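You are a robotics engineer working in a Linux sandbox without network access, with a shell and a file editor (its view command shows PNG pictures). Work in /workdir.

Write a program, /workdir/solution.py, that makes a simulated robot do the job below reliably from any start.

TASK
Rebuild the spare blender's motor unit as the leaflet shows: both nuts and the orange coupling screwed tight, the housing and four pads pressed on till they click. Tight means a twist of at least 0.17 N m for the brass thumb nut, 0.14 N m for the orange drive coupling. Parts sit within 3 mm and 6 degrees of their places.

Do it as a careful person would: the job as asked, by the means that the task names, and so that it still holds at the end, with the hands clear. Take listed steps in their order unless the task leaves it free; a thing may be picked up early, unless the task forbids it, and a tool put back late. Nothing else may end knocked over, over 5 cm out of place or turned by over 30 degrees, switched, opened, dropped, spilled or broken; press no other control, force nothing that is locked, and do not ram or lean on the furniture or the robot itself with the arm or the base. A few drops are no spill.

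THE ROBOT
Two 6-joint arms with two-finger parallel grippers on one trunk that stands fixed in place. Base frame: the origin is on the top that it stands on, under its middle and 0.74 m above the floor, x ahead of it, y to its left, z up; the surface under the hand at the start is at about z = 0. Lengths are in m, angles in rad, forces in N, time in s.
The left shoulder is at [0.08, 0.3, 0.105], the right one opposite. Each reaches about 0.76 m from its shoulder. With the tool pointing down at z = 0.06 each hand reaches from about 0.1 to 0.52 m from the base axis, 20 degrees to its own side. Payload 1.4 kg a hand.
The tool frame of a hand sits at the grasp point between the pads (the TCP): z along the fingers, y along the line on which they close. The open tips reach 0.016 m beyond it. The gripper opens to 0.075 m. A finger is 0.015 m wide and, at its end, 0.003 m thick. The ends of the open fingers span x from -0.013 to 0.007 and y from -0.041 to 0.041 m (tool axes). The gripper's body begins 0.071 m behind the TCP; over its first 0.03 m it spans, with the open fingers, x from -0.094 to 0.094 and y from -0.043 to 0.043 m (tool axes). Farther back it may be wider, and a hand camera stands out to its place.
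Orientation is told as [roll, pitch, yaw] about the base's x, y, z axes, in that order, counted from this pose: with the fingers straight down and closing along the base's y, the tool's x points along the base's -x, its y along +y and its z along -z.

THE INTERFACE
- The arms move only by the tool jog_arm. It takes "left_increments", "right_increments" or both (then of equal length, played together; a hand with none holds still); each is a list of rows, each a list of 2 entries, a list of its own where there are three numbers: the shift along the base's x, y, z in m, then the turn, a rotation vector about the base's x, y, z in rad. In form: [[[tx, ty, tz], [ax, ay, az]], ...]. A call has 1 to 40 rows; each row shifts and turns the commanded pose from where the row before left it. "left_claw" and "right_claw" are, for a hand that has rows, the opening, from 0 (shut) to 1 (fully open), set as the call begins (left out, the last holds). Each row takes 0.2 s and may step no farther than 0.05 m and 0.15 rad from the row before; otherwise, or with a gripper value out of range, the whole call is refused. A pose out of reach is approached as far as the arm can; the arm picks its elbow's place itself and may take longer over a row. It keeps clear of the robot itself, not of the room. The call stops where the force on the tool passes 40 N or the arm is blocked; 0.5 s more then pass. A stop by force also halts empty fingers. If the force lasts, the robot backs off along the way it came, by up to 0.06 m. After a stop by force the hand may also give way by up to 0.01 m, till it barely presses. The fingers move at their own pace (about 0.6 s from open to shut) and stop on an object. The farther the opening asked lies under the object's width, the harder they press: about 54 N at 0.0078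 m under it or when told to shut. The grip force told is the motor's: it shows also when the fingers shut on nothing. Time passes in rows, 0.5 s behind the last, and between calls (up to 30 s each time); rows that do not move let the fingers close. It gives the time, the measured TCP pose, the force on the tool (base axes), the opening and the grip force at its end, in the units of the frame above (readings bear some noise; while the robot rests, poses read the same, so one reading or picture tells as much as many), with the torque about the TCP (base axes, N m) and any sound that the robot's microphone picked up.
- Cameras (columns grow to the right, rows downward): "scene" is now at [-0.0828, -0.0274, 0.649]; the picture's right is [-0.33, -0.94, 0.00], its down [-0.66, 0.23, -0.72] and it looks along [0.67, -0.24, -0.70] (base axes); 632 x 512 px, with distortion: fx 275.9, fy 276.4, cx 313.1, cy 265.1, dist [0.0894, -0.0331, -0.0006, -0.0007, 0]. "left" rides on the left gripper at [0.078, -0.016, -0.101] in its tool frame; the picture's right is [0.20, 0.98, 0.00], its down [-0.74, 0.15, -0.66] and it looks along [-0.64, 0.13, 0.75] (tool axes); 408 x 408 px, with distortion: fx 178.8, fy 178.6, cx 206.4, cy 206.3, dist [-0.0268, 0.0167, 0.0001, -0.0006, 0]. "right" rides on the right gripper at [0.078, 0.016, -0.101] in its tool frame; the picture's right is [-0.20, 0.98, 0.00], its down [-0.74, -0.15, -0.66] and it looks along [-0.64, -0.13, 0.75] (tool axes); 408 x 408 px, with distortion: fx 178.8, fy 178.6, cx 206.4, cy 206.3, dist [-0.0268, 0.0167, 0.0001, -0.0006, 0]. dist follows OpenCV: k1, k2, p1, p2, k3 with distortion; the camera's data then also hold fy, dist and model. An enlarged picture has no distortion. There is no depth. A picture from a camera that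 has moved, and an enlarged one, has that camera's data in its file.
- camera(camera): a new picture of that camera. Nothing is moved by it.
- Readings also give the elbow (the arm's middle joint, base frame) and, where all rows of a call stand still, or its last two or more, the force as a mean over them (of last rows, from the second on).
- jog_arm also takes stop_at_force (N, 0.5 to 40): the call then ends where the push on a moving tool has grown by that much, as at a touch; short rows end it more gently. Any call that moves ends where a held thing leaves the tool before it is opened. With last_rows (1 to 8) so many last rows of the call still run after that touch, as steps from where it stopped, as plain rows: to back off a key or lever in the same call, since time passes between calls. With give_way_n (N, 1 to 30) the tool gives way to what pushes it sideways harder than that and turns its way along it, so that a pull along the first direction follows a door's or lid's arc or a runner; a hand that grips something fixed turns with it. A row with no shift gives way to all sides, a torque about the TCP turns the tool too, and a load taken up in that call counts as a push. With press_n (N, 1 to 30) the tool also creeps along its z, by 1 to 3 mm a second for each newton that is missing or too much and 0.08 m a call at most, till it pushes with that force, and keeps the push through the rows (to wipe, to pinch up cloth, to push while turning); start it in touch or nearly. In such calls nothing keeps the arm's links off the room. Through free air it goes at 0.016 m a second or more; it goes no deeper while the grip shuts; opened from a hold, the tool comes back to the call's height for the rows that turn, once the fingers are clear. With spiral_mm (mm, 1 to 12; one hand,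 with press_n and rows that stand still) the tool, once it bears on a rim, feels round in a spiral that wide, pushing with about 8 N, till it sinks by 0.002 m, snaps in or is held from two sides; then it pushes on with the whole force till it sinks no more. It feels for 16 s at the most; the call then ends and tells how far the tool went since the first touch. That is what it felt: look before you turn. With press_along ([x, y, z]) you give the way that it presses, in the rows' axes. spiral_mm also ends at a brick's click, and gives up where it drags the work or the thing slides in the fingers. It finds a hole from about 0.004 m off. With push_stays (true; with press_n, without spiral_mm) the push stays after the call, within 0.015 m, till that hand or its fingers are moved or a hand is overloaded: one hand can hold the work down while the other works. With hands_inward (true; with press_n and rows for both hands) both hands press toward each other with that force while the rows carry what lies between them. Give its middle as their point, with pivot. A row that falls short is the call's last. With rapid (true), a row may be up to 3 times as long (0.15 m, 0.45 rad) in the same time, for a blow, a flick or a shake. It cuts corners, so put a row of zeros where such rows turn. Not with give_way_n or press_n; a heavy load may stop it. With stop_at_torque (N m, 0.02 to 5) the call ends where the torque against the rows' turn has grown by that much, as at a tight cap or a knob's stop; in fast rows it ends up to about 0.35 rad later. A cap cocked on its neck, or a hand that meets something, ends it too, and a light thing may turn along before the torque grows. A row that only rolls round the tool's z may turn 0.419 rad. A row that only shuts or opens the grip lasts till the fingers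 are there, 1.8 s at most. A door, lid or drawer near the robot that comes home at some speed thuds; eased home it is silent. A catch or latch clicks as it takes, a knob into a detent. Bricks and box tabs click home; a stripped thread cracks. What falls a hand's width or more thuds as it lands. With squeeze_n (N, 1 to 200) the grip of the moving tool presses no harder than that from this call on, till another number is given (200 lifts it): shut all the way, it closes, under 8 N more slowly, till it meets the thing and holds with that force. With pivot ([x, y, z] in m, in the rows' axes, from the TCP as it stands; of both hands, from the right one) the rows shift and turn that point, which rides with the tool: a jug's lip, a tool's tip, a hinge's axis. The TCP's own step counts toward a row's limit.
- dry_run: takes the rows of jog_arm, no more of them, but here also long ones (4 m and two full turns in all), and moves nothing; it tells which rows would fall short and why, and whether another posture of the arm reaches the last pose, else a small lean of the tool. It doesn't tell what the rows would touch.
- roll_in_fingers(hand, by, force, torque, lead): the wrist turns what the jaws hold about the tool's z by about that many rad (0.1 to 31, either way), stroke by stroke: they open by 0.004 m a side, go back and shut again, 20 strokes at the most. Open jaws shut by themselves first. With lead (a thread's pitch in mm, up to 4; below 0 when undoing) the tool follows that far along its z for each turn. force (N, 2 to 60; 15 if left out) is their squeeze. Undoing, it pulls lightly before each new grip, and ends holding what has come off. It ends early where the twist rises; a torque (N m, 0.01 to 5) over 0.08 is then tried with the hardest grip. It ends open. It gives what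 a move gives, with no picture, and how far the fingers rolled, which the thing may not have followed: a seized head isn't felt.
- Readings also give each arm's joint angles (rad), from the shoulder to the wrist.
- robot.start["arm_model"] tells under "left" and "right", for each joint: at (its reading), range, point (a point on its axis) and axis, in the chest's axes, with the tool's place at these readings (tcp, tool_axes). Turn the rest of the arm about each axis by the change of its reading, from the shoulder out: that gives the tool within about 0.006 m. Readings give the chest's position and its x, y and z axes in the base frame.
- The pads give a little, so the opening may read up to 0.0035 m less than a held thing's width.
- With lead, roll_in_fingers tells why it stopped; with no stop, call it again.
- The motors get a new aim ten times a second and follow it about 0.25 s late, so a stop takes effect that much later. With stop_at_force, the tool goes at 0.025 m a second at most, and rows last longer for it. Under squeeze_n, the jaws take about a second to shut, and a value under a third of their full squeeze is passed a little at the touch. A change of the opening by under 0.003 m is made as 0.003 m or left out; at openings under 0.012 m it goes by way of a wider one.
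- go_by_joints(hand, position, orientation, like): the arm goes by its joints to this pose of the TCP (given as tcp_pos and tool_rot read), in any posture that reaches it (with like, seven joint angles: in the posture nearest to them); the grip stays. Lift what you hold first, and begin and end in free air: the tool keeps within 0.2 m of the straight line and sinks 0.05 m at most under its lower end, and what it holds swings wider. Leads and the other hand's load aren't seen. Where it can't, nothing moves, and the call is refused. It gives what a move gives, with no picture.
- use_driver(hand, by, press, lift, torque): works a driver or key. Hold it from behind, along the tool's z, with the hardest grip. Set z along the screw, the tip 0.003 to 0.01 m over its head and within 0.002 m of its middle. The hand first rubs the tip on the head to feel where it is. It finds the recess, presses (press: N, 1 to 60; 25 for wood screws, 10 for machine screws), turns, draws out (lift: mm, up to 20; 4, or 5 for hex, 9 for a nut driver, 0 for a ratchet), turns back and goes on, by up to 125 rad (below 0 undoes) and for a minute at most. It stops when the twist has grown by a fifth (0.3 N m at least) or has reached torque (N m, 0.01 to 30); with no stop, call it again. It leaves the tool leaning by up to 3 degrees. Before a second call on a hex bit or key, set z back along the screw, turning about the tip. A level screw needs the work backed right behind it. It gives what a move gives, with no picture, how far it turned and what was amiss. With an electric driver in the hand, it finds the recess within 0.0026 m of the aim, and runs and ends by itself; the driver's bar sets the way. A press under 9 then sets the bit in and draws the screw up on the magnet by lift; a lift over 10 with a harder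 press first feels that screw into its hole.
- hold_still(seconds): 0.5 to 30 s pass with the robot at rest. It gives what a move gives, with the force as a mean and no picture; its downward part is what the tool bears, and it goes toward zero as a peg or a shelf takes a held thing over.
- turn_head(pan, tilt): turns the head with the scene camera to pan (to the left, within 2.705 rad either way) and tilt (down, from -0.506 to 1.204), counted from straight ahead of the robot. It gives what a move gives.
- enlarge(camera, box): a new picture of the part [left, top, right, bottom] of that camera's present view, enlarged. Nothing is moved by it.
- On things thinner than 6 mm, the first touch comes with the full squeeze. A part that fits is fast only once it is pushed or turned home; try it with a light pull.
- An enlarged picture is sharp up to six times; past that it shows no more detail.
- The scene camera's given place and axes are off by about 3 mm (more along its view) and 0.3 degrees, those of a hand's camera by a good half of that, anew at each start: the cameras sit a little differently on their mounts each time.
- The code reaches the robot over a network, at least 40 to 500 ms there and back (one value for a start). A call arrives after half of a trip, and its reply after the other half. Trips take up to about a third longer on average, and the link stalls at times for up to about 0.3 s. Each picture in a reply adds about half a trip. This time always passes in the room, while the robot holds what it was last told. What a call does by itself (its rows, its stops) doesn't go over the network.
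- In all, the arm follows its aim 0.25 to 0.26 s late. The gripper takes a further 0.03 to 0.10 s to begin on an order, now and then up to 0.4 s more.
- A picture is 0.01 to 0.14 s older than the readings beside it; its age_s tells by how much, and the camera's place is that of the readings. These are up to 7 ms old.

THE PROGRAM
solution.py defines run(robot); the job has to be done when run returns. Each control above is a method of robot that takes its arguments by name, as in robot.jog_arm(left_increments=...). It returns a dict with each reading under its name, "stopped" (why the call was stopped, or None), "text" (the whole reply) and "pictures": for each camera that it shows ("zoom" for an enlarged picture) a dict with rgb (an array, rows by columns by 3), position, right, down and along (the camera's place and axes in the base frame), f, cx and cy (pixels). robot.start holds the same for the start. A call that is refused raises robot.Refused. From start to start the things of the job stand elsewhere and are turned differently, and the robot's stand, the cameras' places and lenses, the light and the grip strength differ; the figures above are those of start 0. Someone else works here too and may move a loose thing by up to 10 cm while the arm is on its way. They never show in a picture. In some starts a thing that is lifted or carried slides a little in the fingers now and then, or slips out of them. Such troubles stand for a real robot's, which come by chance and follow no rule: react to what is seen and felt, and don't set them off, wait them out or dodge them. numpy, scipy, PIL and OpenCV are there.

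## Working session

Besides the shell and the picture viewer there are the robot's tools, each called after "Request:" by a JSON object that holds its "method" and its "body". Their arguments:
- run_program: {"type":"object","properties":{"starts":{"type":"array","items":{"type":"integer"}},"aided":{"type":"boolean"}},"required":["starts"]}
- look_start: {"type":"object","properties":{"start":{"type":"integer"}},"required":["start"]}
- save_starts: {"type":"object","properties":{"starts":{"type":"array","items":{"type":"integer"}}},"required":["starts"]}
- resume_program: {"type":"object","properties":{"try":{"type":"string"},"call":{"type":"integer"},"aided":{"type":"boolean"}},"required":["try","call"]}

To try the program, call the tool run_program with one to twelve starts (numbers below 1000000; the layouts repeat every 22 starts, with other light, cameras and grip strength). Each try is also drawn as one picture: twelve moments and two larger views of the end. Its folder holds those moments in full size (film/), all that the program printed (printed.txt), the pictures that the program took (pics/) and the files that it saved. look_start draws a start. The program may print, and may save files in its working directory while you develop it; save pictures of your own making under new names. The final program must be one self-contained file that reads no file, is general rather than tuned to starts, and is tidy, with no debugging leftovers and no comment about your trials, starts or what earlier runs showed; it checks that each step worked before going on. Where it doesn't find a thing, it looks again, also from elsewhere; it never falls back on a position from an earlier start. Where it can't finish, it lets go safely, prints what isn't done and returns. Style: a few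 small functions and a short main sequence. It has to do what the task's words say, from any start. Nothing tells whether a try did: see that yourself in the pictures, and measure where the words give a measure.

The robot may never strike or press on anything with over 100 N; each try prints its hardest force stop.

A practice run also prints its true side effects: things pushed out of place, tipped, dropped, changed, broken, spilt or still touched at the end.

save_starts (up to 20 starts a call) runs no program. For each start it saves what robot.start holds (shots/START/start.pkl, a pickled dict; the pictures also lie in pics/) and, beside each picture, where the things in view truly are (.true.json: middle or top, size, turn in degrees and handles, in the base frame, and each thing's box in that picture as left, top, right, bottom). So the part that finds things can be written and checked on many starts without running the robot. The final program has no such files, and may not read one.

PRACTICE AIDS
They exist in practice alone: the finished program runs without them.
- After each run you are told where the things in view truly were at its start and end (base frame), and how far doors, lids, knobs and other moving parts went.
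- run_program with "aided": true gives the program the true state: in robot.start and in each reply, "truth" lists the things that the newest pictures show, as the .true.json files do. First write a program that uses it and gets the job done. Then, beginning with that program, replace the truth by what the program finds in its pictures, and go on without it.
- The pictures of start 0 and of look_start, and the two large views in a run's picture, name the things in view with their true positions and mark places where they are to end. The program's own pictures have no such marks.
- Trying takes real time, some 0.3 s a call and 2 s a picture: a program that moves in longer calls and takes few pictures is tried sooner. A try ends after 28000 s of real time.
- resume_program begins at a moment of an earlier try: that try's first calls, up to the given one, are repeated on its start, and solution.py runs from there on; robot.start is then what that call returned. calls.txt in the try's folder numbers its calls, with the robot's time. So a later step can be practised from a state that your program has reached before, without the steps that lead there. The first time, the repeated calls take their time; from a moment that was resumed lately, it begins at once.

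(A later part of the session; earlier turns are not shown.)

```bash
cd /workdir && cat src/c_search.py src/d_arm.py src/e_plan.py
```

```text
from c_parts import *  # dev


# ---------------------------------------------------------------- finding things

BENCH = (0.04, -0.72), (0.6, 0.6)  # what the arms can reach
MAT = 0.008
MAT_COLOUR = np.array((-0.25, 0.06, -0.52), np.float32)
STAND = 0.008  # the washer waits on a stand


def bench_grid(cell, z):
    (x0, y0), (x1, y1) = BENCH
    return np.stack(np.meshgrid(np.arange(x0, x1, cell), np.arange(y0, y1, cell), [z], indexing="ij"), -1)[:, :, 0]


def panorama(enlarge, rows=2, columns=5, f=1100):
    """One sharp view of the bench, pieced together from enlarged ones."""
    xs, ys = (np.linspace(a, b, n + 1) for a, b, n in zip(*BENCH, (rows, columns)))
    views = [enlarge(box((x0, y0, 0), (x1, y1, 0.02)), 0.01)
             for x0, x1 in zip(xs, xs[1:]) for y0, y1 in zip(ys, ys[1:])]
    corners = np.vstack([(np.array([(0, 0), v.rgb.shape[1::-1]]) - v.centre) * f / v.f for v in views])
    low, size = corners.min(0), np.ptp(corners, axis=0).astype(int)
    rgb = np.zeros((*size[::-1], 3), np.uint8)
    for v in sorted(views, key=lambda v: v.f):
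        cv2.warpAffine(v.rgb, np.c_[np.eye(2) * f / v.f, -v.centre * f / v.f - low], tuple(size), rgb,
                       borderMode=cv2.BORDER_TRANSPARENT)
    return View({"rgb": rgb, "f": f, "cx": -low[0], "cy": -low[1]}, views[0].T, views[0].blockers)


def table_tone(view):
    tones = view.sample(view.pixels(bench_grid(0.01, 0))).reshape(-1, 3)
    ranked = tones[np.argsort(tones.sum(1))]
    return ranked[int(0.75 * len(ranked)):int(0.95 * len(ranked))].mean(0)


def tint(tones, white):
    """A colour against the table's: the logarithms of red / green, blue / green and green."""
    r, g, b = np.moveaxis(2 * np.log(tones / white), -1, 0)
    return np.stack([r - g, b - g, g], -1)


def likeness(tints, colour):
    spread = np.array([1, 1, 0], np.float32) * (0.1 + 0.2 * norm(colour[:2])) + np.float32((0, 0, 0.45))
    return np.exp(-0.5 * (((tints - colour) / spread) ** 2).sum(-1))


def find_mats(view):
    """The mats that the parts lie on, each as the corners of a rectangle."""
    grid = bench_grid(0.004, MAT)
    tints = tint(view.sample(view.pixels(grid)), table_tone(view))
    mask = (norm(tints[..., :2] - MAT_COLOUR[:2], axis=-1) < 0.12).astype(np.uint8)
    mask = cv2.morphologyEx(mask, cv2.MORPH_OPEN, np.ones((3, 3)))
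    outlines = cv2.findContours(mask, cv2.RETR_EXTERNAL, cv2.CHAIN_APPROX_SIMPLE)[0]
    return [np.float32(cv2.boxPoints(cv2.minAreaRect(c))[:, ::-1] * 0.004 + BENCH[0])
            for c in outlines if cv2.contourArea(c) * 0.004 ** 2 > 0.025]


def spots(view, part, z, count):
    """The poses at height z where the outline and the colour of the part's top suit the view best."""
    face, cell = part.shape[0], 0.002 if part.radius > 0.05 else 0.001
    grid = bench_grid(cell, z + face.size[3] * MM)
    (h, w), m = grid.shape[:2], int(part.radius / cell) + 2
    tones = view.sample(view.pixels(grid))
    edges = np.pad(edge_maps(tones, 1), ((0, 0), (m, m), (m, m)))
    colour = np.pad(likeness(tint(tones, table_tone(view)), part.colour), m)
    P, D = (c[::len(c) // 40 + 1] for c in face.rims[0])
    best, yaws = np.zeros((2, h, w), np.float32)
    for yaw in np.arange(0, np.pi, 3 * cell / part.radius) if part.period else [0]:
        R = turn((0, 0, yaw))[:2].T
        outer, inner = (np.round(k * P @ R / cell).astype(int) + m for k in (1, 0.85))
        score = sum(edges[b, i:i + h, j:j + w] for b, (i, j) in zip(direction_bins(D @ R * (1, -1)), outer))
        score *= sum(colour[i:i + h, j:j + w] for i, j in inner) / len(P) ** 2
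        yaws[score > best], best = yaw, np.maximum(best, score)
    for _ in range(count):
        i, j = np.unravel_index(best.argmax(), best.shape)
        if best[i, j] > 0.15:
            yield standing(*grid[i, j, :2], z, yaws[i, j]), best[i, j]
        cv2.circle(best, (int(j), int(i)), min(m, 15), 0, -1)


def sightings(view, part, ground, count):
    """Up to count places where the part stands, the likeliest first; ground gives the bench's height at a pose."""
    found = []
    for T, promise in spots(view, part, MAT, count + 2) if count else ():
        T = view.slid(T, ground(T) + STAND * (part is WASHER))
        fits = [fit(view, part.shape, T @ standing(0, 0, 0, yaw), (0.01, 0.001, 0.002, 0.05), 0.004)
                for yaw in np.arange(0, max(part.period, 0.1), np.pi / 2)]
        seen, score = max(fits, key=lambda f: (f[1] - 0.3) * len(view.outline(part.shape, f[0])[0]))
        note("spot", part.name, score, promise, seen[:3, 3])
        if score > 0.5 and all(norm(gap(seen, other)[:2]) > part.radius for _, other in found):
            found.append((score * promise, view.slid(upright(seen), T[2, 3])))
    return [T for _, T in sorted(found, key=lambda f: -f[0])[:count]]
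from c_search import *  # dev


# ---------------------------------------------------------------- an arm

JOINTS = [0, 1, 3, 4, 5, 6]
REST = np.array([0, 0, 1, 1, 1, 0]) * np.pi / 2  # the joint angles at which AXES and LINKS are given
AXES = np.eye(3)[[2, 1, 1, 1, 0, 2]]
LINKS = np.array([(20, 0, 0), (0, 0, 264), (245, 0, 60), (0, 0, -74), (0, 0, 0), (-44, 0, -166.3)]) * MM
FRICTION = np.array([0.0045, 0.011, 0.01, 0.0055, 0.0045, 0.006])  # how far each joint trails its aim
STIFFNESS = np.array([80, 80, 80, 10, 10, 10])  # N m for each rad that a joint is off its aim
FULL_OPENING = 0.075


class Arm:
    """One arm. Its joint readings are off by offsets, which it learns from what its camera sees."""

    def __init__(self, robot, side, readings):
        self.robot, self.side, self.readings = robot, side, readings
        model = robot.start["arm_model"][side]
        self.limits = np.array(model["range"])[JOINTS]
        self.base = np.array([*model["point"][0][:2], 0]) + robot.start["chest position"]
        mirror = np.sign(model["axis"][0][2])
        self.signs = np.array([mirror, 1, 1, 1, -mirror, -mirror])
        self.offsets, self.doubt = np.zeros(6), np.eye(6) * 0.03 ** 2
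        self.mount = inv(self.forward(self.q)[0]) @ camera_pose(robot.start["pictures"][side])
        self.aim, self.clicked = self.q, False
        self.held = self.hold = self.taken_at = None

    @property
    def q(self):
        """The joint readings, made finer by the reading of the tool's place."""
        q = np.array(self.readings[self.side + "_joint angles"])[JOINTS]
        T, J = self.forward(q)
        return q + 0.7 * np.linalg.pinv(J[:3]) @ (self.readings[self.side + "_tcp_pos"] - T[:3, 3])

    @property
    def opening(self):
        return self.readings[self.side + "_grip_width"]

    @property
    def tool(self):
        return self.tool_at(self.q)

    def tool_at(self, q):
        return self.forward(q + self.offsets)[0]

    def bearing(self, point):
        return np.arctan2(point[1] - self.base[1], point[0] - self.base[0])

    def forward(self, q):
        """The tool's pose at these joint angles, and its Jacobian."""
        R, points, axes = np.eye(3), [self.base], []
        for axis, link, angle in zip(AXES * self.signs[:, None], LINKS, q - REST):
            axes.append(R @ axis)
            R = R @ turn(axis * angle)
            points.append(points[-1] + R @ link)
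        return pose(points[-1], R @ DOWN), np.c_[np.cross(axes, points[-1] - np.array(points[:-1])), axes].T

    def solve(self, T):
        """The joint readings at which the tool is truly at T, and how far they stay inside their limits."""
        wrist = T[:3, 3] - T[:3, :3] @ DOWN @ LINKS[5]
        bearing = self.bearing(wrist)
        back = turn((0, 0, -bearing))
        R = back @ T[:3, :3] @ DOWN
        pitch, lean, roll = np.arctan2(R[0, 2], R[2, 2]), np.arcsin(-R[1, 2]), np.arctan2(R[1, 0], R[1, 1])
        x, _, z = back @ (wrist - self.base) - LINKS[0] - turn((0, pitch, 0)) @ LINKS[3]
        upper, fore = norm(LINKS[1:3], axis=1)
        cosine = (x * x + z * z - upper ** 2 - fore ** 2) / (2 * upper * fore)
        bend = np.arccos(np.clip(cosine, -1, 1))
        shoulder = np.arctan2(x, z) - np.arctan2(fore * np.sin(bend), upper + fore * np.cos(bend))
        elbow = bend - np.arctan2(LINKS[2, 0], LINKS[2, 2])
        q = REST + self.signs * (bearing, shoulder, elbow, pitch - shoulder - elbow, lean, roll) - self.offsets
        return q, min(0.9 - cosine, *(q - self.limits[:, 0]), *(self.limits[:, 1] - q))

    def learn(self, seen, known, doubt):
        """Improve the offsets from a thing seen at one pose and known, within doubt (shift, turn), at another."""
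        tool, J = self.forward(self.q + self.offsets)
        J[:3] += np.cross(J[3:].T, seen[:3, 3] - tool[:3, 3]).T
        gain = self.doubt @ J.T @ inv(J @ self.doubt @ J.T + np.diag(np.square(doubt)))
        self.offsets = self.offsets + gain @ gap(seen, known)
        self.doubt = self.doubt - gain @ J @ self.doubt
        return self.tool @ inv(tool) @ seen

    # -- moving

    def call(self, control, **arguments):
        reply = getattr(self.robot, control)(**arguments)
        self.readings.update(reply)
        self.clicked |= bool(re.search("heard:.*(snap|click)", reply["text"]))
        if self.held and self.opening < self.held.part.width / 2:
            lost, self.held = self.held, None
            raise Trouble(f"the {lost} slipped out of the fingers")
        return reply

    def play(self, path, pace=0.035, spin=0.14, opening=None, origin=None, **options):
        """Jog through these joint readings, from origin or from where the arm is; tells why it stopped, if it did."""
        rows, poses = [], [self.forward(q)[0] for q in [self.q if origin is None else origin, *path]]
        for A, B in zip(poses, poses[1:]):
            step = gap(A, B)
            n = int(max(norm(step[:3]) / pace, norm(step[3:]) / spin)) + 1
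            rows += [[list(step[:3] / n), list(step[3:] / n)]] * n
        if opening is not None:
            options[self.side + "_claw"] = float(np.clip(opening / FULL_OPENING, 0, 1))
        for i in range(0, len(rows), 40):
            reply = self.call("jog_arm", **{self.side + "_increments": rows[i:i + 40]}, **options)
            if reply["stopped"]:
                break
        self.aim = self.q if reply["stopped"] else path[-1]
        return reply["stopped"] or ""

    def joints_for(self, T):
        q, slack = self.solve(T)
        if slack < -0.03:
            raise Trouble(f"the {self.side} arm cannot reach {np.round(T[:3, 3], 3)}")
        return q

    def move(self, *poses, **options):
        return self.play([self.joints_for(T) for T in poses], **options)

    def glide(self, poses, **options):
        """Follow the poses closely, each joint aiming ahead by what its friction takes. Relax before the first."""
        path = np.array([self.joints_for(T) for T in poses])
        return self.play(path + FRICTION * np.tanh(np.gradient(path, axis=0) / 0.003), origin=self.aim, **options)

    def grip(self, opening, squeeze=200):
        self.play([self.q], opening=opening, squeeze_n=squeeze)

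    def press(self, force, seconds, **options):
        """Sink and push down with this force; gives the reply."""
        rows = {self.side + "_increments": [[[0, 0, 0], [0, 0, 0]]] * round(seconds / 0.2)}
        return self.call("jog_arm", **rows, press_n=force, press_along=[0, 0, -1], **options)

    def give(self, q):
        """How far the joints' aims have to lead for each newton of a push straight down."""
        return -self.forward(q + self.offsets)[1][2] / STIFFNESS

    def strength(self, q):
        """The hardest push down that the arm can give at these joint angles."""
        return min(35, 0.12 / -(self.forward(q + self.offsets)[1][2] @ self.give(q)))

    def push(self, least):
        """Push straight down, harder and harder till a click is heard, and ease off again."""
        self.relax()
        q = self.aim
        for force in np.linspace(least - 8, min(least + 10, self.strength(q)), 5):
            if self.clicked or self.play([q + self.give(q) * force] * 2, 0.008, 0.04, origin=self.aim):
                break
            note("pushed", force, gap(self.tool_at(q), self.tool), self.readings[self.side + "_ft_force"])
        self.relax()

    def relax(self):
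        """Make the arm aim at where it is, so that it no longer pushes or springs on when it comes free."""
        aim, now = self.q, [self.readings[f"{self.side}_{name}"] for name in ("tcp_pos", "tool_rot", "joint angles")]
        self.call("go_by_joints", hand=self.side, position=list(now[0]), orientation=list(now[1]), like=list(now[2]))
        self.aim = aim

    def line_up(self, T, within, tries=6):
        """Bring the tool to T from above, again and again till the joints' friction leaves it close enough."""
        q = self.joints_for(T)
        back = np.sign(self.solve(raised(T, 0.005))[0] - q) * (0, 0.03, 0.03, 0.02, 0, 0) + (0.02, 0, 0, 0, 0.02, 0.02)
        for attempt in range(tries):
            self.play([q + back * share for share in (1, 1, 0.5, 0.25, 0.125, 0)])
            miss = gap(self.tool, T)
            if norm(miss[:2]) < within * (1 + 0.15 * attempt) and abs(miss[2]) < 0.0015:
                break
        note("line_up", attempt, miss)

    # -- seeing

    def bodies(self):
        return [planes @ inv(self.tool) for planes in hand_hulls(round(self.opening / MM))[1]]

    def view(self, points, margin=0.01):
        """An enlarged picture from the hand's camera that holds these points."""
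        wide = self.robot.start["pictures"][self.side]
        return zoom(self.robot, self.side, wide, self.tool @ self.mount, points, margin, self.bodies()[:3])

    def find_mount(self):
        """Measure where the camera sits, from the edges of the open fingers."""
        tool, wires = self.tool, finger_wires(self.opening / MM)
        view = self.view(apply(tool, box((-0.007, -0.045, -0.035), (0.007, 0.045, TIP))), 0.004)
        view.blockers = []
        T, score = fit(view, wires, tool, (0.003, 0.003, 0.002, 0.002), 0.004)
        if score > 0.4:
            self.mount = inv(T) @ tool @ self.mount
from d_arm import *  # dev


# ---------------------------------------------------------------- planning

SPARE = 0.016  # how much wider than a part the fingers open for it
HOVER = 0.014  # how far over its guide a part arrives
AROUND = np.arange(-9, 10) * 0.2


def room(tool, opening, points, load=None):
    """The clearance between these points and the hand, with the planes of what it carries."""
    corners, planes = hand_hulls(round(opening / MM))
    local = apply(inv(tool), points)
    near = local[np.einsum("ij,ij->i", local, local) < 0.2 ** 2]
    high = apply(tool, corners[corners[:, 2] < 0])[:, 2].min() - MAT
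    return min(high, clearance(near, planes + ([] if load is None else [load])))


def grasp(part, T, yaw, tilt):
    """The tool pose that holds a part which stands at T."""
    tips = part.tips + 0.006 * abs(np.sin(tilt))
    overlap = min((part.top - tips) / 2, 0.007)
    middle = pointing(T[:3, 3] + (0, 0, tips + overlap), yaw, tilt)
    return middle @ pose((0.001, 0, overlap / np.cos(tilt) - TIP))


def awkwardness(arm, tool, lift, opening, points):
    """What it costs to work at this tool pose, coming from lift higher up; infinite where the arm cannot."""
    q, slack = arm.solve(tool)
    if slack < 0.06 or (slack := min(slack, arm.solve(raised(tool, lift))[1])) < 0.04:
        return np.inf
    free = min(room(raised(tool, dz), opening, points) for dz in (0, lift / 2))
    return (0.15 * abs(q[5]) + 2 * max(0, 0.15 - slack)
            + 40 * max(0, 0.012 - free) + 1000 * max(0, 0.001 - free))


def plan_grip(arm, part, start, goal, lift, points):
    """The cost and the tool poses (at start, at goal) of the best way to move a part; it ends coming down by lift."""
    best = (np.inf, None, None)
    nearby = [points[norm(points[:, :2] - T[:2, 3], axis=1) < 0.16] for T in (start, goal)]
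    picks = yaw_of(start) + part.across + np.array([0, np.pi]) if part.across else arm.bearing(start[:3, 3]) + AROUND
    for tilt in np.arange(0, 1.05, 0.1):
        @functools.cache
        def option(at_goal, yaw):
            tool = grasp(part, goal if at_goal else start, yaw, tilt)
            return awkwardness(arm, tool, lift if at_goal else 0.04, part.width + SPARE, nearby[at_goal]), tool

        for yaw in picks if tilt < best[0] else ():
            cost, pick = option(False, yaw)
            if cost + tilt < best[0]:
                yaws = (yaw + yaw_of(goal) - yaw_of(start) + np.arange(0, 6, part.period) if part.period
                        else arm.bearing(goal[:3, 3]) + AROUND)
                more, place = min((option(True, y) for y in yaws), key=lambda o: o[0])
                best = min(best, (cost + more + tilt, pick, place), key=lambda o: o[0])
    return best
```

```bash
cd /workdir && cat src/f_bench.py src/g_job.py
```

```text
from e_plan import *  # dev


# ---------------------------------------------------------------- the bench: what is where, and getting there

PARKED = np.array([0, -0.6, 1.4, 0.8, np.pi / 2, 0])  # hands up, out of the scene camera's way
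MAST = Solid(-5, 0, 0, 400, 30, flare=20).surface
SHOULDER = Solid(0, 0, 0, 200, 75).surface


def fences(places):
    """Points round the parts' area that keep the hands off whatever stands beside and behind it."""
    (_, y0), (x1, y1) = np.min(places, 0) / MM, np.max(places, 0) / MM
    walls = [Solid(350, y1 + 75, 0, 95, 1, (220, 30)), Solid(300, y0 - 135, 0, 400, 1, (300, 4)),
             Solid(x1 + 95, (y0 + y1) / 2, 0, 260, 1, (4, (y1 - y0) / 2))]
    return np.vstack([wall.surface for wall in walls])


class Bench:
    def __init__(self, robot):
        self.robot, self.readings = robot, dict(robot.start)
        self.arms = [Arm(robot, side, self.readings) for side in ("left", "right")]
        self.fixed = np.vstack([MAST] + [SHOULDER + (*arm.base[:2], 0) for arm in self.arms])
        self.things, self.mats, self.wide, self.calibrated = [], [], None, False

    def all(self, part, seated=False):
        return [t for t in self.things if t.part is part and t.seated == seated]

    def built(self, part):
        return self.all(part, seated=True)[0]

    def ground(self, T):
        return MAT * any(cv2.pointPolygonTest(mat, tuple(T[:2, 3]), False) > 0 for mat in self.mats)

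    def obstacles(self, without=None):
        skip = [without] + [arm.held for arm in self.arms]
        return np.vstack([self.fixed] + [t.surface() for t in self.things if t not in skip])

    def put(self, thing, T):
        """Note a new pose; what is built in moves with the unit."""
        change = T @ inv(thing.T)
        for t in [t for t in self.things if t.seated] if thing.seated else [thing]:
            t.T = change @ t.T

    # -- seeing

    def scene(self, points, margin):
        """An enlarged picture from the scene camera that holds these points."""
        blockers = [b for arm in self.arms for b in arm.bodies()]
        return zoom(self.robot, "scene", self.wide, camera_pose(self.wide), points, margin, blockers)

    def park(self):
        for arm in self.arms:
            if self.things:
                self.travel(arm, PARKED, FULL_OPENING)
            else:
                arm.play(np.linspace(arm.q - (0, 0.3, 0, 0, 0, 0), PARKED, 16), opening=FULL_OPENING)
                arm.find_mount()

    def survey(self):
        """Raise the hands, and find the unit and all the parts that are still to be built in."""
        self.park()
        self.robot.turn_head(pan=-0.1, tilt=1.0)
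        self.wide = self.robot.camera(camera="scene")["pictures"]["scene"]
        view, first = panorama(self.scene), not self.things
        self.mats = self.mats or find_mats(view)
        self.things = [t for t in self.things if t.seated]
        self.find_unit(view)
        view.blockers += [b for t in self.things for b in t.bodies()]
        for part in PARTS[1:]:
            wanted = len(part.seats) - len(self.all(part, seated=True))
            self.things += [Thing(part, T) for T in sightings(view, part, self.ground, wanted)]
        if first:
            self.fixed = np.vstack([self.fixed, fences([t.T[:2, 3] for t in self.things])])
        note("survey", view, self.things)

    def find_unit(self, view):
        """Find the chassis, or the housing once that covers it."""
        if self.things:
            cover = (self.all(HOUSING, seated=True) or self.things)[0]
            places = [T @ standing(0, 0, 0, wrap(yaw_of(T) - yaw_of(cover.T), np.pi / 2) - yaw_of(T) + yaw_of(cover.T))
                      for T, _ in spots(view, cover.part, cover.z, 2)]
            T, score = max((self.locate(view, cover, (0.01, 0.001, 0.002, 0.05), 0.025, T) for T in [cover.T, *places]),
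                           key=lambda f: f[1])
            note("unit", cover, view, T, score)
            if score > 0.45:
                return self.put(cover, view.slid(upright(T), cover.z))
        else:
            for T in sightings(view, CHASSIS, lambda T: 0, 1):
                return self.things.append(Thing(CHASSIS, T))
        raise Trouble("the unit is not in sight")

    def locate(self, view, thing, doubt, reach, near=None):
        """Fit a thing to a view, allowing for what stands round it and for what the hands hold."""
        held = [arm.held for arm in self.arms if arm.held]
        for arm in self.arms:
            if arm.held:
                arm.held.T = arm.tool @ arm.hold
        others = [t for t in self.things if t is not thing and norm(gap(t.T, thing.T)[:2]) < 0.2]
        shape = thing.part.shape + [Shield(b @ thing.T) for t in others if t not in held for b in t.bodies()]
        carried = [b for t in others if t in held for b in t.bodies()]
        T, score = fit(view, shape, thing.T if near is None else near, doubt, reach, carried)
        return fit(view, shape, T, doubt, 0.005, carried) if reach > 0.01 else (T, score)

    def look(self, arm, thing, reach, anchor=False):
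        """Measure a standing thing with the arm's camera, and improve the arm's offsets by it."""
        big = thing.part.radius > 0.05
        view = arm.view(thing.surface(), reach)
        T, score = self.locate(view, thing, (reach, reach, 0.05 if anchor else 0.012, 0.05), reach)
        note("look", thing, view, T, score)
        if score < 0.45:
            raise Trouble(f"the {thing} is not where it was")
        level = 0.003 if big else 1
        doubt = (0.004, 0.004, 0.001, level, level, 0.006) if anchor else (1, 1, 0.0015, level, level, 1)
        T = arm.learn(T, upright(thing.T if anchor else T, thing.z), doubt)
        view.T = arm.tool @ arm.mount
        if not anchor:
            self.put(thing, T if big else upright(view.slid(T, thing.z)))

    def look_at_held(self, arm):
        thing = arm.held
        view = arm.view(apply(arm.tool @ arm.hold, thing.part.surface), 0.008)
        T, score = self.locate(view, thing, (0.002, 0.002, 0.03, 0.03), 0.004)
        note("held", thing, view, T, score)
        if score < 0.25:
            raise Trouble(f"the {thing} is not in the fingers as it was")
        arm.hold = inv(arm.tool) @ T

    def calibrate(self):
        """Learn each arm's offsets from the large part nearest to it."""
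        large = [t for t in self.things if t.part.radius > 0.05]
        for arm in self.arms:
            thing = min(large, key=lambda t: norm(t.T[:2, 3] - arm.base[:2]) + 0.1 * (t.part is not CHASSIS))
            if self.calibrated and norm(thing.T[:2, 3] - arm.base[:2]) > 0.5:
                continue
            arm.doubt = np.eye(6) * 0.03 ** 2
            top = max(t.surface()[:, 2].max() for t in self.things if t is thing or t.seated and thing.seated)
            for yaw in arm.bearing(thing.T[:3, 3]) + np.array([0, 0.5]):
                place = (*thing.T[:2, 3] - 0.06 * np.array([np.cos(yaw), np.sin(yaw)]), top + 0.06)
                poses = [pointing(place, yaw, tilt) for tilt in np.arange(0.1, 1, 0.1)]
                self.travel(arm, arm.joints_for(next((T for T in poses if arm.solve(T)[1] > 0.1), poses[-1])))
                self.look(arm, thing, 0.035, anchor=True)
                note("offsets", arm.offsets)
        self.calibrated = True

    # -- moving

    def travel(self, arm, end, opening=None):
        """Go to these joint angles, lifting the arm as high as the things on the way need."""
        for other in self.arms:
            if other is not arm and end is not PARKED and abs(other.q - PARKED).max() > 0.1:
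                self.travel(other, PARKED)
        start, points, wide = arm.q, self.obstacles(), max(arm.opening, opening or 0)
        load = arm.held and arm.held.part.envelope @ inv(arm.hold)
        line = np.linspace(start, end, int(abs(end - start).max() / 0.07) + 2)

        def free(q):
            tool = arm.tool_at(q)
            foot = tool @ arm.hold if arm.held else raised(tool, -TIP)
            return min(room(tool, wide, points, load), foot[2, 3] - MAT)

        ends = [(arm.tool_at(q)[:3, 3], free(q)) for q in (start, end)]

        def lack(q):
            wanted = min(0.025, *(0.7 * c + 0.3 * norm(arm.tool_at(q)[:3, 3] - p) for p, c in ends))
            return max(0, wanted - free(q))

        lifts = np.outer([0, 0.07, 0.15, 0.25, 0.35, 0.5], [0, -1, 0, 0, 0, 0])
        lift = min(lifts, key=lambda lift: max(map(lack, line + lift)) - 0.01 * lift[1])
        stopped = arm.play([*line + lift, end], opening=opening)
        arm.doubt += np.eye(6) * (0.006 * abs(end - start).max()) ** 2
        note("travel", arm.side, lift[1], max(map(lack, line + lift)), stopped, gap(arm.tool_at(end), arm.tool))
        if norm(gap(arm.tool, arm.tool_at(end))[:3]) > 0.03:
            raise Trouble(f"the {arm.side} arm was stopped on its way")
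from f_bench import *  # dev


# ---------------------------------------------------------------- handling parts

GUIDES = {FAN: MOTOR, RING: HOUSING, WASHER: HOUSING, COUPLING: HOUSING, PAD: HOUSING}  # else the chassis


def take(bench, arm, thing, planned):
    """Grip a thing with the tool turned as planned, and lift it."""
    part, offset = thing.part, planned[:3, 3] - thing.T[:3, 3]
    over = part.top - part.tips
    bench.travel(arm, arm.joints_for(raised(planned, over + 0.02)), opening=part.width + SPARE)
    bench.look(arm, thing, 0.025)
    yaw = wrap(yaw_of(thing.T) + part.across - yaw_of(planned @ pose(R=DOWN)), np.pi) if part.across else 0
    R = turn((0, 0, yaw)) @ planned[:3, :3]
    arm.line_up(pose(thing.T[:3, 3] + offset + (0, 0, over + 0.006), R), 0.003)
    bench.look(arm, thing, 0.004)
    T = pose(thing.T[:3, 3] + offset, R)
    for _ in range(3):
        arm.move(T, pace=0.006)
        if norm(gap(arm.tool, T)[:3]) < 0.0018:
            break
    note("at grip", gap(T, arm.tool))
    arm.grip(0, part.squeeze)
    note("gripped", arm.opening, arm.readings[arm.side + "_finger_force"], gap(T, arm.tool))
    if abs(arm.opening - part.width + 0.002) > 0.004:
        raise Trouble(f"the fingers did not close on the {thing}")
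    arm.held, arm.hold, arm.taken_at = thing, inv(arm.tool) @ thing.T, (thing.T, T)
    arm.hold[1, 3] = 0
    arm.move(raised(arm.tool, 0.025), pace=0.01)


def let_go(arm):
    thing = arm.held
    thing.T, arm.held = arm.tool @ arm.hold, None
    arm.grip(thing.part.width + SPARE)
    arm.move(raised(arm.tool, thing.part.top - thing.part.tips + 0.015), pace=0.01)


def tool_for(arm, T, planned):
    """The tool pose that puts the held thing at T, turned as near to the plan as its shape allows."""
    yaw, period = yaw_of(inv(T) @ planned @ arm.hold), arm.held.part.period
    return T @ standing(0, 0, 0, yaw - (wrap(yaw, period) if period else 0)) @ inv(arm.hold)


def set_down(bench, arm, spot, planned):
    """Stand the held thing on the bench."""
    thing = arm.held
    bench.travel(arm, arm.joints_for(tool_for(arm, raised(spot, 0.02), planned)))
    arm.move(tool_for(arm, raised(spot, 0.008), planned), pace=0.006)
    arm.move(tool_for(arm, raised(spot, -0.006), planned), pace=0.004)
    note("set down", gap(spot, arm.tool @ arm.hold), arm.readings[arm.side + "_ft_force"])
    arm.relax()
    let_go(arm)
    thing.T, thing.z = upright(thing.T, spot[2, 3]), spot[2, 3]


def relay_spot(bench):
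    """A free, level place on the bench that both arms reach well."""
    points = bench.obstacles()[::5]
    places = [standing(x, y, 0) for x in np.arange(0.12, 0.3, 0.02) for y in np.arange(-0.14, 0.15, 0.02)]

    def cost(T):
        edge = min([abs(cv2.pointPolygonTest(mat, tuple(T[:2, 3]), True)) for mat in bench.mats], default=1)
        free = min(norm(points[:, :2] - T[:2, 3], axis=1).min() - 0.11, edge - 0.045, 0)
        return max(norm(T[:2, 3] - arm.base[:2]) for arm in bench.arms) - 10 * free

    T = min(places, key=cost)
    return raised(T, bench.ground(T))


def choose_grip(bench, thing, goal, lift):
    """The arm and the tool poses for moving a thing to its goal; out of easy reach, it is passed on first."""
    points = bench.obstacles(thing)

    def best(start, end, height):
        return min(((*plan_grip(arm, thing.part, start, end, height, points), arm) for arm in bench.arms),
                   key=lambda plan: plan[0])

    cost, pick, place, arm = best(thing.T, goal, lift)
    note("plan", thing, arm.side, cost)
    if cost > 0.6 and thing.part.radius < 0.05 and thing.part is not WASHER:
        spot = relay_spot(bench)
        first, second = best(thing.T, spot, 0.03), best(spot, goal, lift)
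        note("relay", spot[:3, 3], first[0], second[0])
        if first[0] + second[0] < cost - 0.5:
            _, pick, place, arm = first
            take(bench, arm, thing, pick)
            set_down(bench, arm, spot, place)
            cost, pick, place, arm = best(thing.T, goal, lift)
    if cost > 5:
        raise Trouble(f"no arm can bring the {thing} to its place")
    return arm, pick, place


def watch_housing(bench, arm):
    """Measure the held housing and the chassis with the scene camera, as the housing blinds the hand's."""
    housing, chassis, T = arm.held, bench.built(CHASSIS), arm.tool @ arm.hold
    view = bench.scene(np.vstack([apply(T, HOUSING.surface), chassis.surface()]), 0.015)
    if T[2, 3] > 0.1:
        T, score = bench.locate(view, chassis, (0.01, 0.002, 0.002, 0.02), 0.025)
        note("scene", chassis, view, T, score)
        if score < 0.4:
            raise Trouble("the chassis is not where it was")
        bench.put(chassis, upright(T))
    T, score = bench.locate(view, housing, (0.005, 0.005, 0.03, 0.03), 0.025)
    note("scene", housing, view, T, score)
    if score < 0.4:
        raise Trouble("the housing is not in the fingers as it was")
    arm.hold = inv(arm.tool) @ T
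```

```bash
cd /workdir && cat src/h_build.py; cat /tmp/c2.py; cat cv.py viz.py ck.py fails.py lg.sh sheet.py
```

```text
from g_job import *  # dev


# ---------------------------------------------------------------- building parts in

WAITS = {NUT: 0.006, COUPLING: 0.005, HOUSING: 0.003, PAD: 0.002}  # how far over its seat a part comes to rest
TWISTS = {NUT: 0.3, COUPLING: 0.25}  # the torque at which screwing ends, with a margin for the wrist's friction
PUSHES = {HOUSING: 28, PAD: 18}  # about the force that makes it click


class Fitting:
    """One part on the way to its seat."""

    def __init__(self, bench, part, seat, entry):
        self.bench, self.part, self.seat, self.entry, self.rest = bench, part, seat, entry, WAITS.get(part, 0)
        self.thing = self.arm = self.planned = None

    @property
    def goal(self):
        return self.bench.built(CHASSIS).T @ self.seat

    @property
    def guide(self):
        """The built part that this one is lined up by."""
        return self.bench.built(GUIDES.get(self.part, CHASSIS))

    def over(self, height):
        """The tool pose that holds the part so high over its seat."""
        return tool_for(self.arm, self.goal @ pose((0, 0, height)), self.planned)

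    def height(self):
        return gap(self.over(0), self.arm.tool)[2]

    def measure(self, reach):
        if self.part is HOUSING:
            return watch_housing(self.bench, self.arm)
        self.bench.look(self.arm, self.guide, reach)
        self.bench.look_at_held(self.arm)

    def bring(self):
        """Fetch the part and hold it just over its guide."""
        loose = self.bench.all(self.part)
        if not loose:
            raise Trouble(f"no {self.part.name} is in sight")
        self.thing = min(loose, key=lambda t: norm(gap(t.T, self.goal)[:2]))
        lift = {MOTOR: 0.082, HOUSING: 0.14}.get(self.part, self.entry + HOVER)
        self.arm, pick, self.planned = choose_grip(self.bench, self.thing, self.goal, lift)
        take(self.bench, self.arm, self.thing, pick)
        self.bench.travel(self.arm, self.arm.joints_for(self.over(lift)))
        self.measure(0.025)
        if lift > self.entry + HOVER:
            self.arm.line_up(self.over(lift - 0.003), 0.0015)
            self.measure(0.004)
            self.arm.move(self.over(self.entry + 0.01), pace=0.008)
            self.measure(0.004)

    def lower(self):
        """Slide the part down its guide, feeling round where it catches; tells whether it came to rest."""
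        arm = self.arm
        arm.line_up(self.over(self.entry + 0.005), 0.001)
        self.measure(0.003)
        arm.line_up(self.over(self.entry + 0.002), 0.0007)
        for level in (self.entry - 0.007, self.rest - 0.003):
            if self.height() > max(level, self.rest) + 0.001:
                arm.move(raised(arm.tool, level - self.height()), pace=0.005)
                note("lowered", self.thing, "to", level, "at", self.miss(), arm.readings[arm.side + "_ft_force"])
            if self.height() > max(level, self.rest) + 0.004:
                arm.relax()
                found = arm.press(5, 0.6, spiral_mm=4)["stopped"]
                note("SPIRAL", self.thing, "at", self.miss())
                if not found:
                    arm.relax()
                    break
        self.measure(0.004)
        note("SEEN", self.thing, self.miss(), gap(self.over(0), arm.tool)[3:])
        return self.height() < self.rest + 0.004 and norm(gap(arm.tool @ arm.hold, self.goal)[:2]) < 0.004

    def miss(self):  # dev
        return turn((0, 0, -yaw_of(self.arm.tool @ pose(R=DOWN)))) @ gap(self.over(0), self.arm.tool)[:3]  # dev

    def insert(self):
        """Put the part on its guide; a push fit is pushed home at once if this arm is strong enough there."""
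        self.bring()
        arm = self.arm
        for other in self.bench.arms:
            other.clicked = False
        for _ in range(3):
            if self.lower() or arm.clicked:
                break
            arm.move(raised(arm.tool, self.entry + 0.015 - self.height()), pace=0.008)
        else:
            raise Trouble(f"the {self.thing} does not go on")
        if self.part in PUSHES and arm.strength(arm.q) > PUSHES[self.part] + 3:
            arm.push(PUSHES[self.part])
        let_go(arm)
        self.thing.T, self.thing.z, self.thing.seated = self.goal, self.seat[2, 3], True

    def press_home(self):
        """Press on the part with the finger ends, astride the shaft on the housing, till it clicks."""
        bench, part = self.bench, self.part
        opening, points = 0.024 * (part is HOUSING), bench.obstacles(self.thing)

        def touch(yaw, tilt, dz=0.0):
            return pointing(self.goal[:3, 3] + (0, 0, part.top + self.rest + dz), yaw, tilt) @ pose((-0.004, 0, -TIP))

        def cost(arm, yaw, tilt):
            T = touch(yaw, tilt)
            return awkwardness(arm, T, 0.02, opening, points) + tilt - 0.1 * arm.strength(arm.solve(T)[0])

        arm, yaw, tilt = min(((arm, arm.bearing(self.goal[:3, 3]) + yaw, tilt) for arm in bench.arms
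                              for yaw in AROUND[::3] for tilt in np.arange(0.1, 0.7, 0.1)), key=lambda p: cost(*p))
        self.arm, cover = arm, bench.built(HOUSING)
        bench.travel(arm, arm.joints_for(touch(yaw, tilt, 0.025)), opening)
        bench.look(arm, cover, 0.025)
        arm.line_up(touch(yaw, tilt, 0.008), 0.0015)
        bench.look(arm, cover, 0.004)
        arm.move(touch(yaw, tilt, 0.004), touch(yaw, tilt, -0.003), pace=0.004)
        note("touch", arm.side, tilt, gap(touch(yaw, tilt), arm.tool))
        arm.push(PUSHES[part])
        arm.move(raised(arm.tool, 0.025), pace=0.01)
        if not arm.clicked:
            raise Trouble(f"the {part.name} did not click")

    def check(self):
        """Look whether the part lies on its seat."""
        arm, thing = self.arm, self.thing
        for again in (False, True):
            if again:
                self.bench.look(arm, self.guide, 0.015)
            view = arm.view(thing.surface())
            T, score = self.bench.locate(view, thing, (0.003, 0.003, 0.03, 0.03), 0.004)
            note("CHECK", thing, view, T, score)
            if score > 0.35 and norm(gap(T, thing.T)[:3]) < 0.004:
                return
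        thing.seated = False
        raise Trouble(f"the {thing} is not on its seat")


# ---------------------------------------------------------------- screwing

def widest_stroke(arm, part, foot, points):
    """The longest run of grips round the part, anticlockwise, that the arm can swing through freely."""
    def free(T):
        return arm.solve(T)[1] > 0.08 and room(T, part.width + 0.012, points) > 0.004

    yaws = arm.bearing(foot[:3, 3]) + np.arange(-2, 2.05, 0.1)
    runs = [(tilt, list(run)) for tilt in (0, 0.1, 0.2, 0.3)
            for ok, run in itertools.groupby(yaws, lambda yaw: free(grasp(part, foot, yaw, tilt))) if ok]
    return max([(run[-1] - run[0] - 4 * tilt, tilt, run[0], run[-1]) for tilt, run in runs], default=(-9,))


def screw(fitting):
    """Run the part down its thread in quick strokes, then tighten it slowly with the hardest grip."""
    bench, part, way = fitting.bench, fitting.part, fitting.rest
    points = bench.obstacles(fitting.thing)
    points = points[points[:, 2] > fitting.goal[2, 3] + part.top]
    plans = {arm: widest_stroke(arm, part, raised(fitting.goal, way / 3), points) for arm in bench.arms}
    arm = fitting.arm = max(plans, key=lambda a: plans[a][0] + 0.5 * (a is fitting.arm))
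    note("strokes", arm.side, str(np.round(plans[arm], 2)))
    if len(plans[arm]) < 4:
        raise Trouble(f"no arm can turn the {part.name}")
    _, tilt, end, start = plans[arm]
    wide = part.width + 0.012

    def grip_at(yaw, dz=0.0):
        return grasp(part, raised(fitting.goal, way / 3 + dz), yaw, tilt)

    def swing(a, b, dz, step=0.4, **options):
        yaws = np.linspace(a, b, int(abs(b - a) / step) + 2)
        return arm.glide([grip_at(yaw, dz) for yaw in yaws], spin=0.44, rapid=step > 0.15, **options)

    def reach_back():
        yaw = start + wrap(yaw_of(arm.tool @ pose(R=DOWN)) - start + np.pi / 2) - np.pi / 2
        swing(yaw, start, 0, opening=wide)

    bench.travel(arm, arm.joints_for(grip_at(start, 0.025)), wide)
    bench.look(arm, fitting.guide, 0.025)
    arm.relax()
    arm.glide([grip_at(start, dz) for dz in (0.02, 0.01, 0)], squeeze_n=200)
    for stroke in range(int(70 / (start - end))):
        stopped = swing(start, end, -0.004, opening=part.width - 0.004, stop_at_torque=0.12)
        note("stroke", stroke, gap(grip_at(end), arm.tool)[:3], arm.readings[arm.side + "_moment"], arm.opening)
        if stroke % 5 == 0: note("truth", part)  # dev
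        if stopped or arm.readings[arm.side + "_moment"][2] > 0.2:
            arm.grip(wide)
            reach_back()
            arm.grip(0)
            stopped = swing(start, end, 0, 0.06, stop_at_torque=TWISTS[part])
            note("tighten", gap(grip_at(start), arm.tool), arm.readings[arm.side + "_moment"], arm.opening)
            if "torque" in stopped:
                arm.grip(wide)
                return arm.move(raised(arm.tool, 0.03), pace=0.01)
        reach_back()
    arm.move(raised(arm.tool, 0.03), pace=0.01)
    raise Trouble(f"the {part.name} does not come tight")


# ---------------------------------------------------------------- the job

def free_hands(bench):
    """Put back what the hands hold."""
    for arm in bench.arms:
        if arm.held:
            spot, tool = arm.taken_at
            arm.hold = inv(tool) @ spot
            arm.move(raised(arm.tool, 0.02), pace=0.01)
            set_down(bench, arm, spot, tool)


def build_in(fitting):
    """Do what is still to be done for this part, and check it."""
    if not (fitting.thing and fitting.thing.seated):
        fitting.insert()
    if fitting.part in TWISTS:
        screw(fitting)
    if fitting.part not in PUSHES:
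        fitting.check()
    elif not fitting.arm.clicked:
        fitting.press_home()


def persist(bench, fitting, tries=4):
    """Build a part in; after any trouble, look the bench over afresh and try again."""
    for failures in range(tries):
        try:
            if failures or not bench.things:
                free_hands(bench)
                bench.survey()
            if failures > 1 or not bench.calibrated:
                bench.calibrate()
            return build_in(fitting)
        except Trouble as trouble:
            note("TROUBLE", str(trouble))
            if failures == tries - 1:
                raise


def run(robot):
    bench = Bench(robot)
    todo = [Fitting(bench, part, *seat) for part in PARTS[1:] for seat in part.seats]
    try:
        while todo:
            persist(bench, todo[0])
            todo.pop(0)
    except (Trouble, robot.Refused) as trouble:
        print(f"Stopped because {trouble}. Not done: {', '.join(f.part.name for f in todo)}.")
    free_hands(bench)
    bench.park()
from cv import *
L=[('021_start0',n) for n in ids('021_start0',r'look #(\d+) coupling')[:3]]+[('021_start7',n) for n in ids('021_start7',r'#(\d+) coupling')]
vs,Ts=zip(*[(v,d['fit']) for v,d in (loadv(*a) for a in L)]); Ts=list(Ts)
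def mk(h,rt,bore,z0): return [Solid(0,0,z0,h,rt,flare=16-rt,shows='t'),Solid(0,0,z0,h-1,16,shows='bs'),hole(0,0,h,bore)]
d,Ts=calib(mk,dict(h=12,rt=15.3,bore=4.3,z0=0),vs,Ts,free=['rt','bore','z0'])
ims=[draw(v,[(mk(**d),T,(0,255,0))],1) for v,T in list(zip(vs,Ts))[1::2][:4]]
L=[('020_start0',n) for n in ids('020_start0',r'#(\d+) pad')]
vs,Ts=zip(*[(v,d['fit']) for v,d in (loadv(*a) for a in L)]); Ts=list(Ts)
def mk(h,r,seam): return [Solid(0,0,0,h,r,shows='tbs'),Solid(0,0,0,seam,r+0.2,shows='t')]
d,Ts=calib(mk,dict(h=13,r=9,seam=7),vs,Ts,free=['h','seam'])
ims+=[draw(v,[(mk(**d),T,(0,255,0))],1) for v,T in [list(zip(vs,Ts))[i] for i in (1,2,4,5)]]
W=Image.new('RGB',(408*4,408*2))
for i,im in enumerate(ims): W.paste(im,(408*(i%4),408*(i//4)))
W.save('/tmp/a.png')
import sys,re,glob; sys.path.insert(0,'/workdir')
from viz import *
import builtins; builtins.note=lambda *a:0
from h_build import *
def loadv(run,n):
    d=pickle.load(open(f'/workdir/runs/{run}/v/{n:03d}.pkl','rb'))
    v=View(dict(rgb=cv2.imdecode(d['rgb'],1),f=d['f'],cx=d['centre'][0],cy=d['centre'][1]),d['T'],d['blockers']); return v,d
def ids(run,pat): return [int(m) for m in re.findall(pat,open(f'/workdir/runs/{run}/log.txt').read())]
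import sys,pickle; sys.path.insert(0,'/workdir/src'); sys.path.insert(0,'/workdir')
from b_vision import *
from PIL import Image
from mont import mont
np.set_printoptions(linewidth=200,suppress=True,precision=2)
def draw(v,items,scale=1.5,others=(),text=''):
    im=cv2.resize(np.clip((v.rgb/255.)**0.6*280,0,255).astype(np.uint8),None,fx=scale,fy=scale,interpolation=cv2.INTER_CUBIC)
    for shape,T,col in items:
        for u in (v.pixels(apply(T,v.outline(shape,T,others)[0]))+0.5)*scale-0.5: cv2.circle(im,(int(round(u[0]*16)),int(round(u[1]*16))),11,col,-1,cv2.LINE_AA,4)
    cv2.putText(im,text,(4,14),0,0.45,(255,255,0))
    return Image.fromarray(im)
def calib(make,d,views,Ts,rounds=8,free=None):
    d=dict(d); free=free or list(d); n=len(free); m=len(views)
    from scipy.spatial import cKDTree
    for rnd in range(rounds):
        M=make(**d); win=max(2.5,8-1.2*rnd); H=np.zeros((n+6*m,)*2); b=np.zeros(n+6*m); H[:n,:n]=np.eye(n)*0.3; sc=[]
        for i,v in enumerate(views):
            Ts[i],s=fit(v,M,Ts[i],(.01,.01,.05,.05)); T=Ts[i]; sc.append(round(s,2)); eye=(inv(T)@v.T)[:3,3]
            pts=lambda M:np.vstack([e[0] for s in M for e in s.edges(eye)])
            P,D=v.outline(M,T); U,N=v.normals(P,D,T); Q,g=v.edges_near(U,N,win); r=((Q-U)*N).sum(1); A0=pts(M); idx=cKDTree(A0).query(P)[1]
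            J=np.zeros((len(P),n+6*m))
            for j,k in enumerate(free):
                for e in(1e-3,-1e-3):
                    A1=pts(make(**{**d,k:d[k]+e}))
                    if A1.shape==A0.shape and abs(A1-A0).max()<2e-5: J[:,j]=((v.pixels(apply(T,A1[idx]))-U)*N).sum(1)/e; break
            for j in range(6): e=np.eye(6)[j]*1e-6; J[:,n+6*i+j]=((v.pixels(apply(T@pose(e[:3],turn(e[3:])),P))-U)*N).sum(1)/1e-6
            w=np.clip((g-0.08)/0.25,0,1)/(1+(r/(0.4*win))**2)**2; H+=J.T@(J*w[:,None]); b+=J.T@(w*r); sl=slice(n+6*i,n+6*i+6); H[sl,sl]+=np.diag([1e4]*3+[400]*3)
        x=np.linalg.solve(H,b)
        for k,t in zip(free,x): d[k]+=t
        for i in range(m): e=x[n+6*i:n+6*i+6]; Ts[i]=Ts[i]@pose(e[:3],turn(e[3:]))
    sd=np.sqrt(np.diag(inv(H)))[:n]*0.5
    print(' '.join(f'{k}={d[k]:.2f}({s:.2f})' for k,s in zip(free,sd)),sc)
    return d,Ts
import sys,pickle,glob; sys.path.insert(0,'/workdir/src'); sys.path.insert(0,'/workdir')
import builtins; builtins.note=lambda *a:0
import h_build as M
from h_build import *
np.set_printoptions(linewidth=200,suppress=True,precision=1)
class U(pickle.Unpickler):
    def persistent_load(s,n): return getattr(M,n.upper())
def ck(run,i=-1):
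    f=sorted(glob.glob(f'/workdir/runs/{run}/ck_*.pkl'),key=lambda f:float(f.split('ck_')[1][:-4]))[i]
    b,start,n,label=U(open(f,'rb')).load(); print(f,n,label); return b
import sys,glob,re
from mont import mont
run=sys.argv[1]; pat=sys.argv[2]; fs=[]
for d in sorted(glob.glob(f'runs/{run}_start*'),key=lambda d:int(d.split('start')[1])):
    L=open(d+'/log.txt').read().split('\n')
    for a,b in zip(L,L[1:]):
        m=re.search(r'#(\d+)',a)
        if 'TROUBLE' in b and m and re.search(pat,a):
            fs.append(f'{d}/v/{int(m[1]):03d}.jpg'); print(d[9:],re.sub(' +',' ',a)[:120])
mont(fs[:int(sys.argv[3]) if len(sys.argv)>3 else 12],'/tmp/a.png',4)
#!/bin/bash
# lg.sh run from to [grep -v pattern]
awk -v a=$2 -v b=$3 '$1>=a && $1<=b' runs/$1/log.txt | grep -v "${4:-line_up\|TRUE chassis}" | sed -e 's/; the commanded pose is now the measured one//' -e 's/  */ /g' -e 's/< jog_arm //' | cut -c1-${5:-150}
import sys,glob
from mont import mont
d=glob.glob('/workdir/runs/*'+sys.argv[1])[-1]; ids=[]
for a in sys.argv[2:]:
    x=a.split('-'); ids+=range(int(x[0]),int(x[-1])+1)
import os
fs=[f for f in (f'{d}/v/{i:03d}.jpg' for i in ids) if os.path.exists(f)]
mont(fs,'/tmp/a.png',min(len(fs),4))
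```

```bash
cd /workdir && export OMP_NUM_THREADS=1 OPENBLAS_NUM_THREADS=1 && sed -i '1i import sys; sys.path.insert(0,"/workdir")' /tmp/c2.py && python /tmp/c2.py
```

```text
rt=15.41(0.01) bore=4.24(0.01) z0=0.12(0.03) [0.66, 0.58, 0.65, 0.8, 0.77, 0.69, 0.66, 0.67, 0.82]
h=13.24(0.03) seam=8.10(0.03) [0.92, 0.82, 0.47, 0.54, 0.78, 0.88, 0.94, 0.89, 0.56, 0.55, 0.74, 0.83]
```

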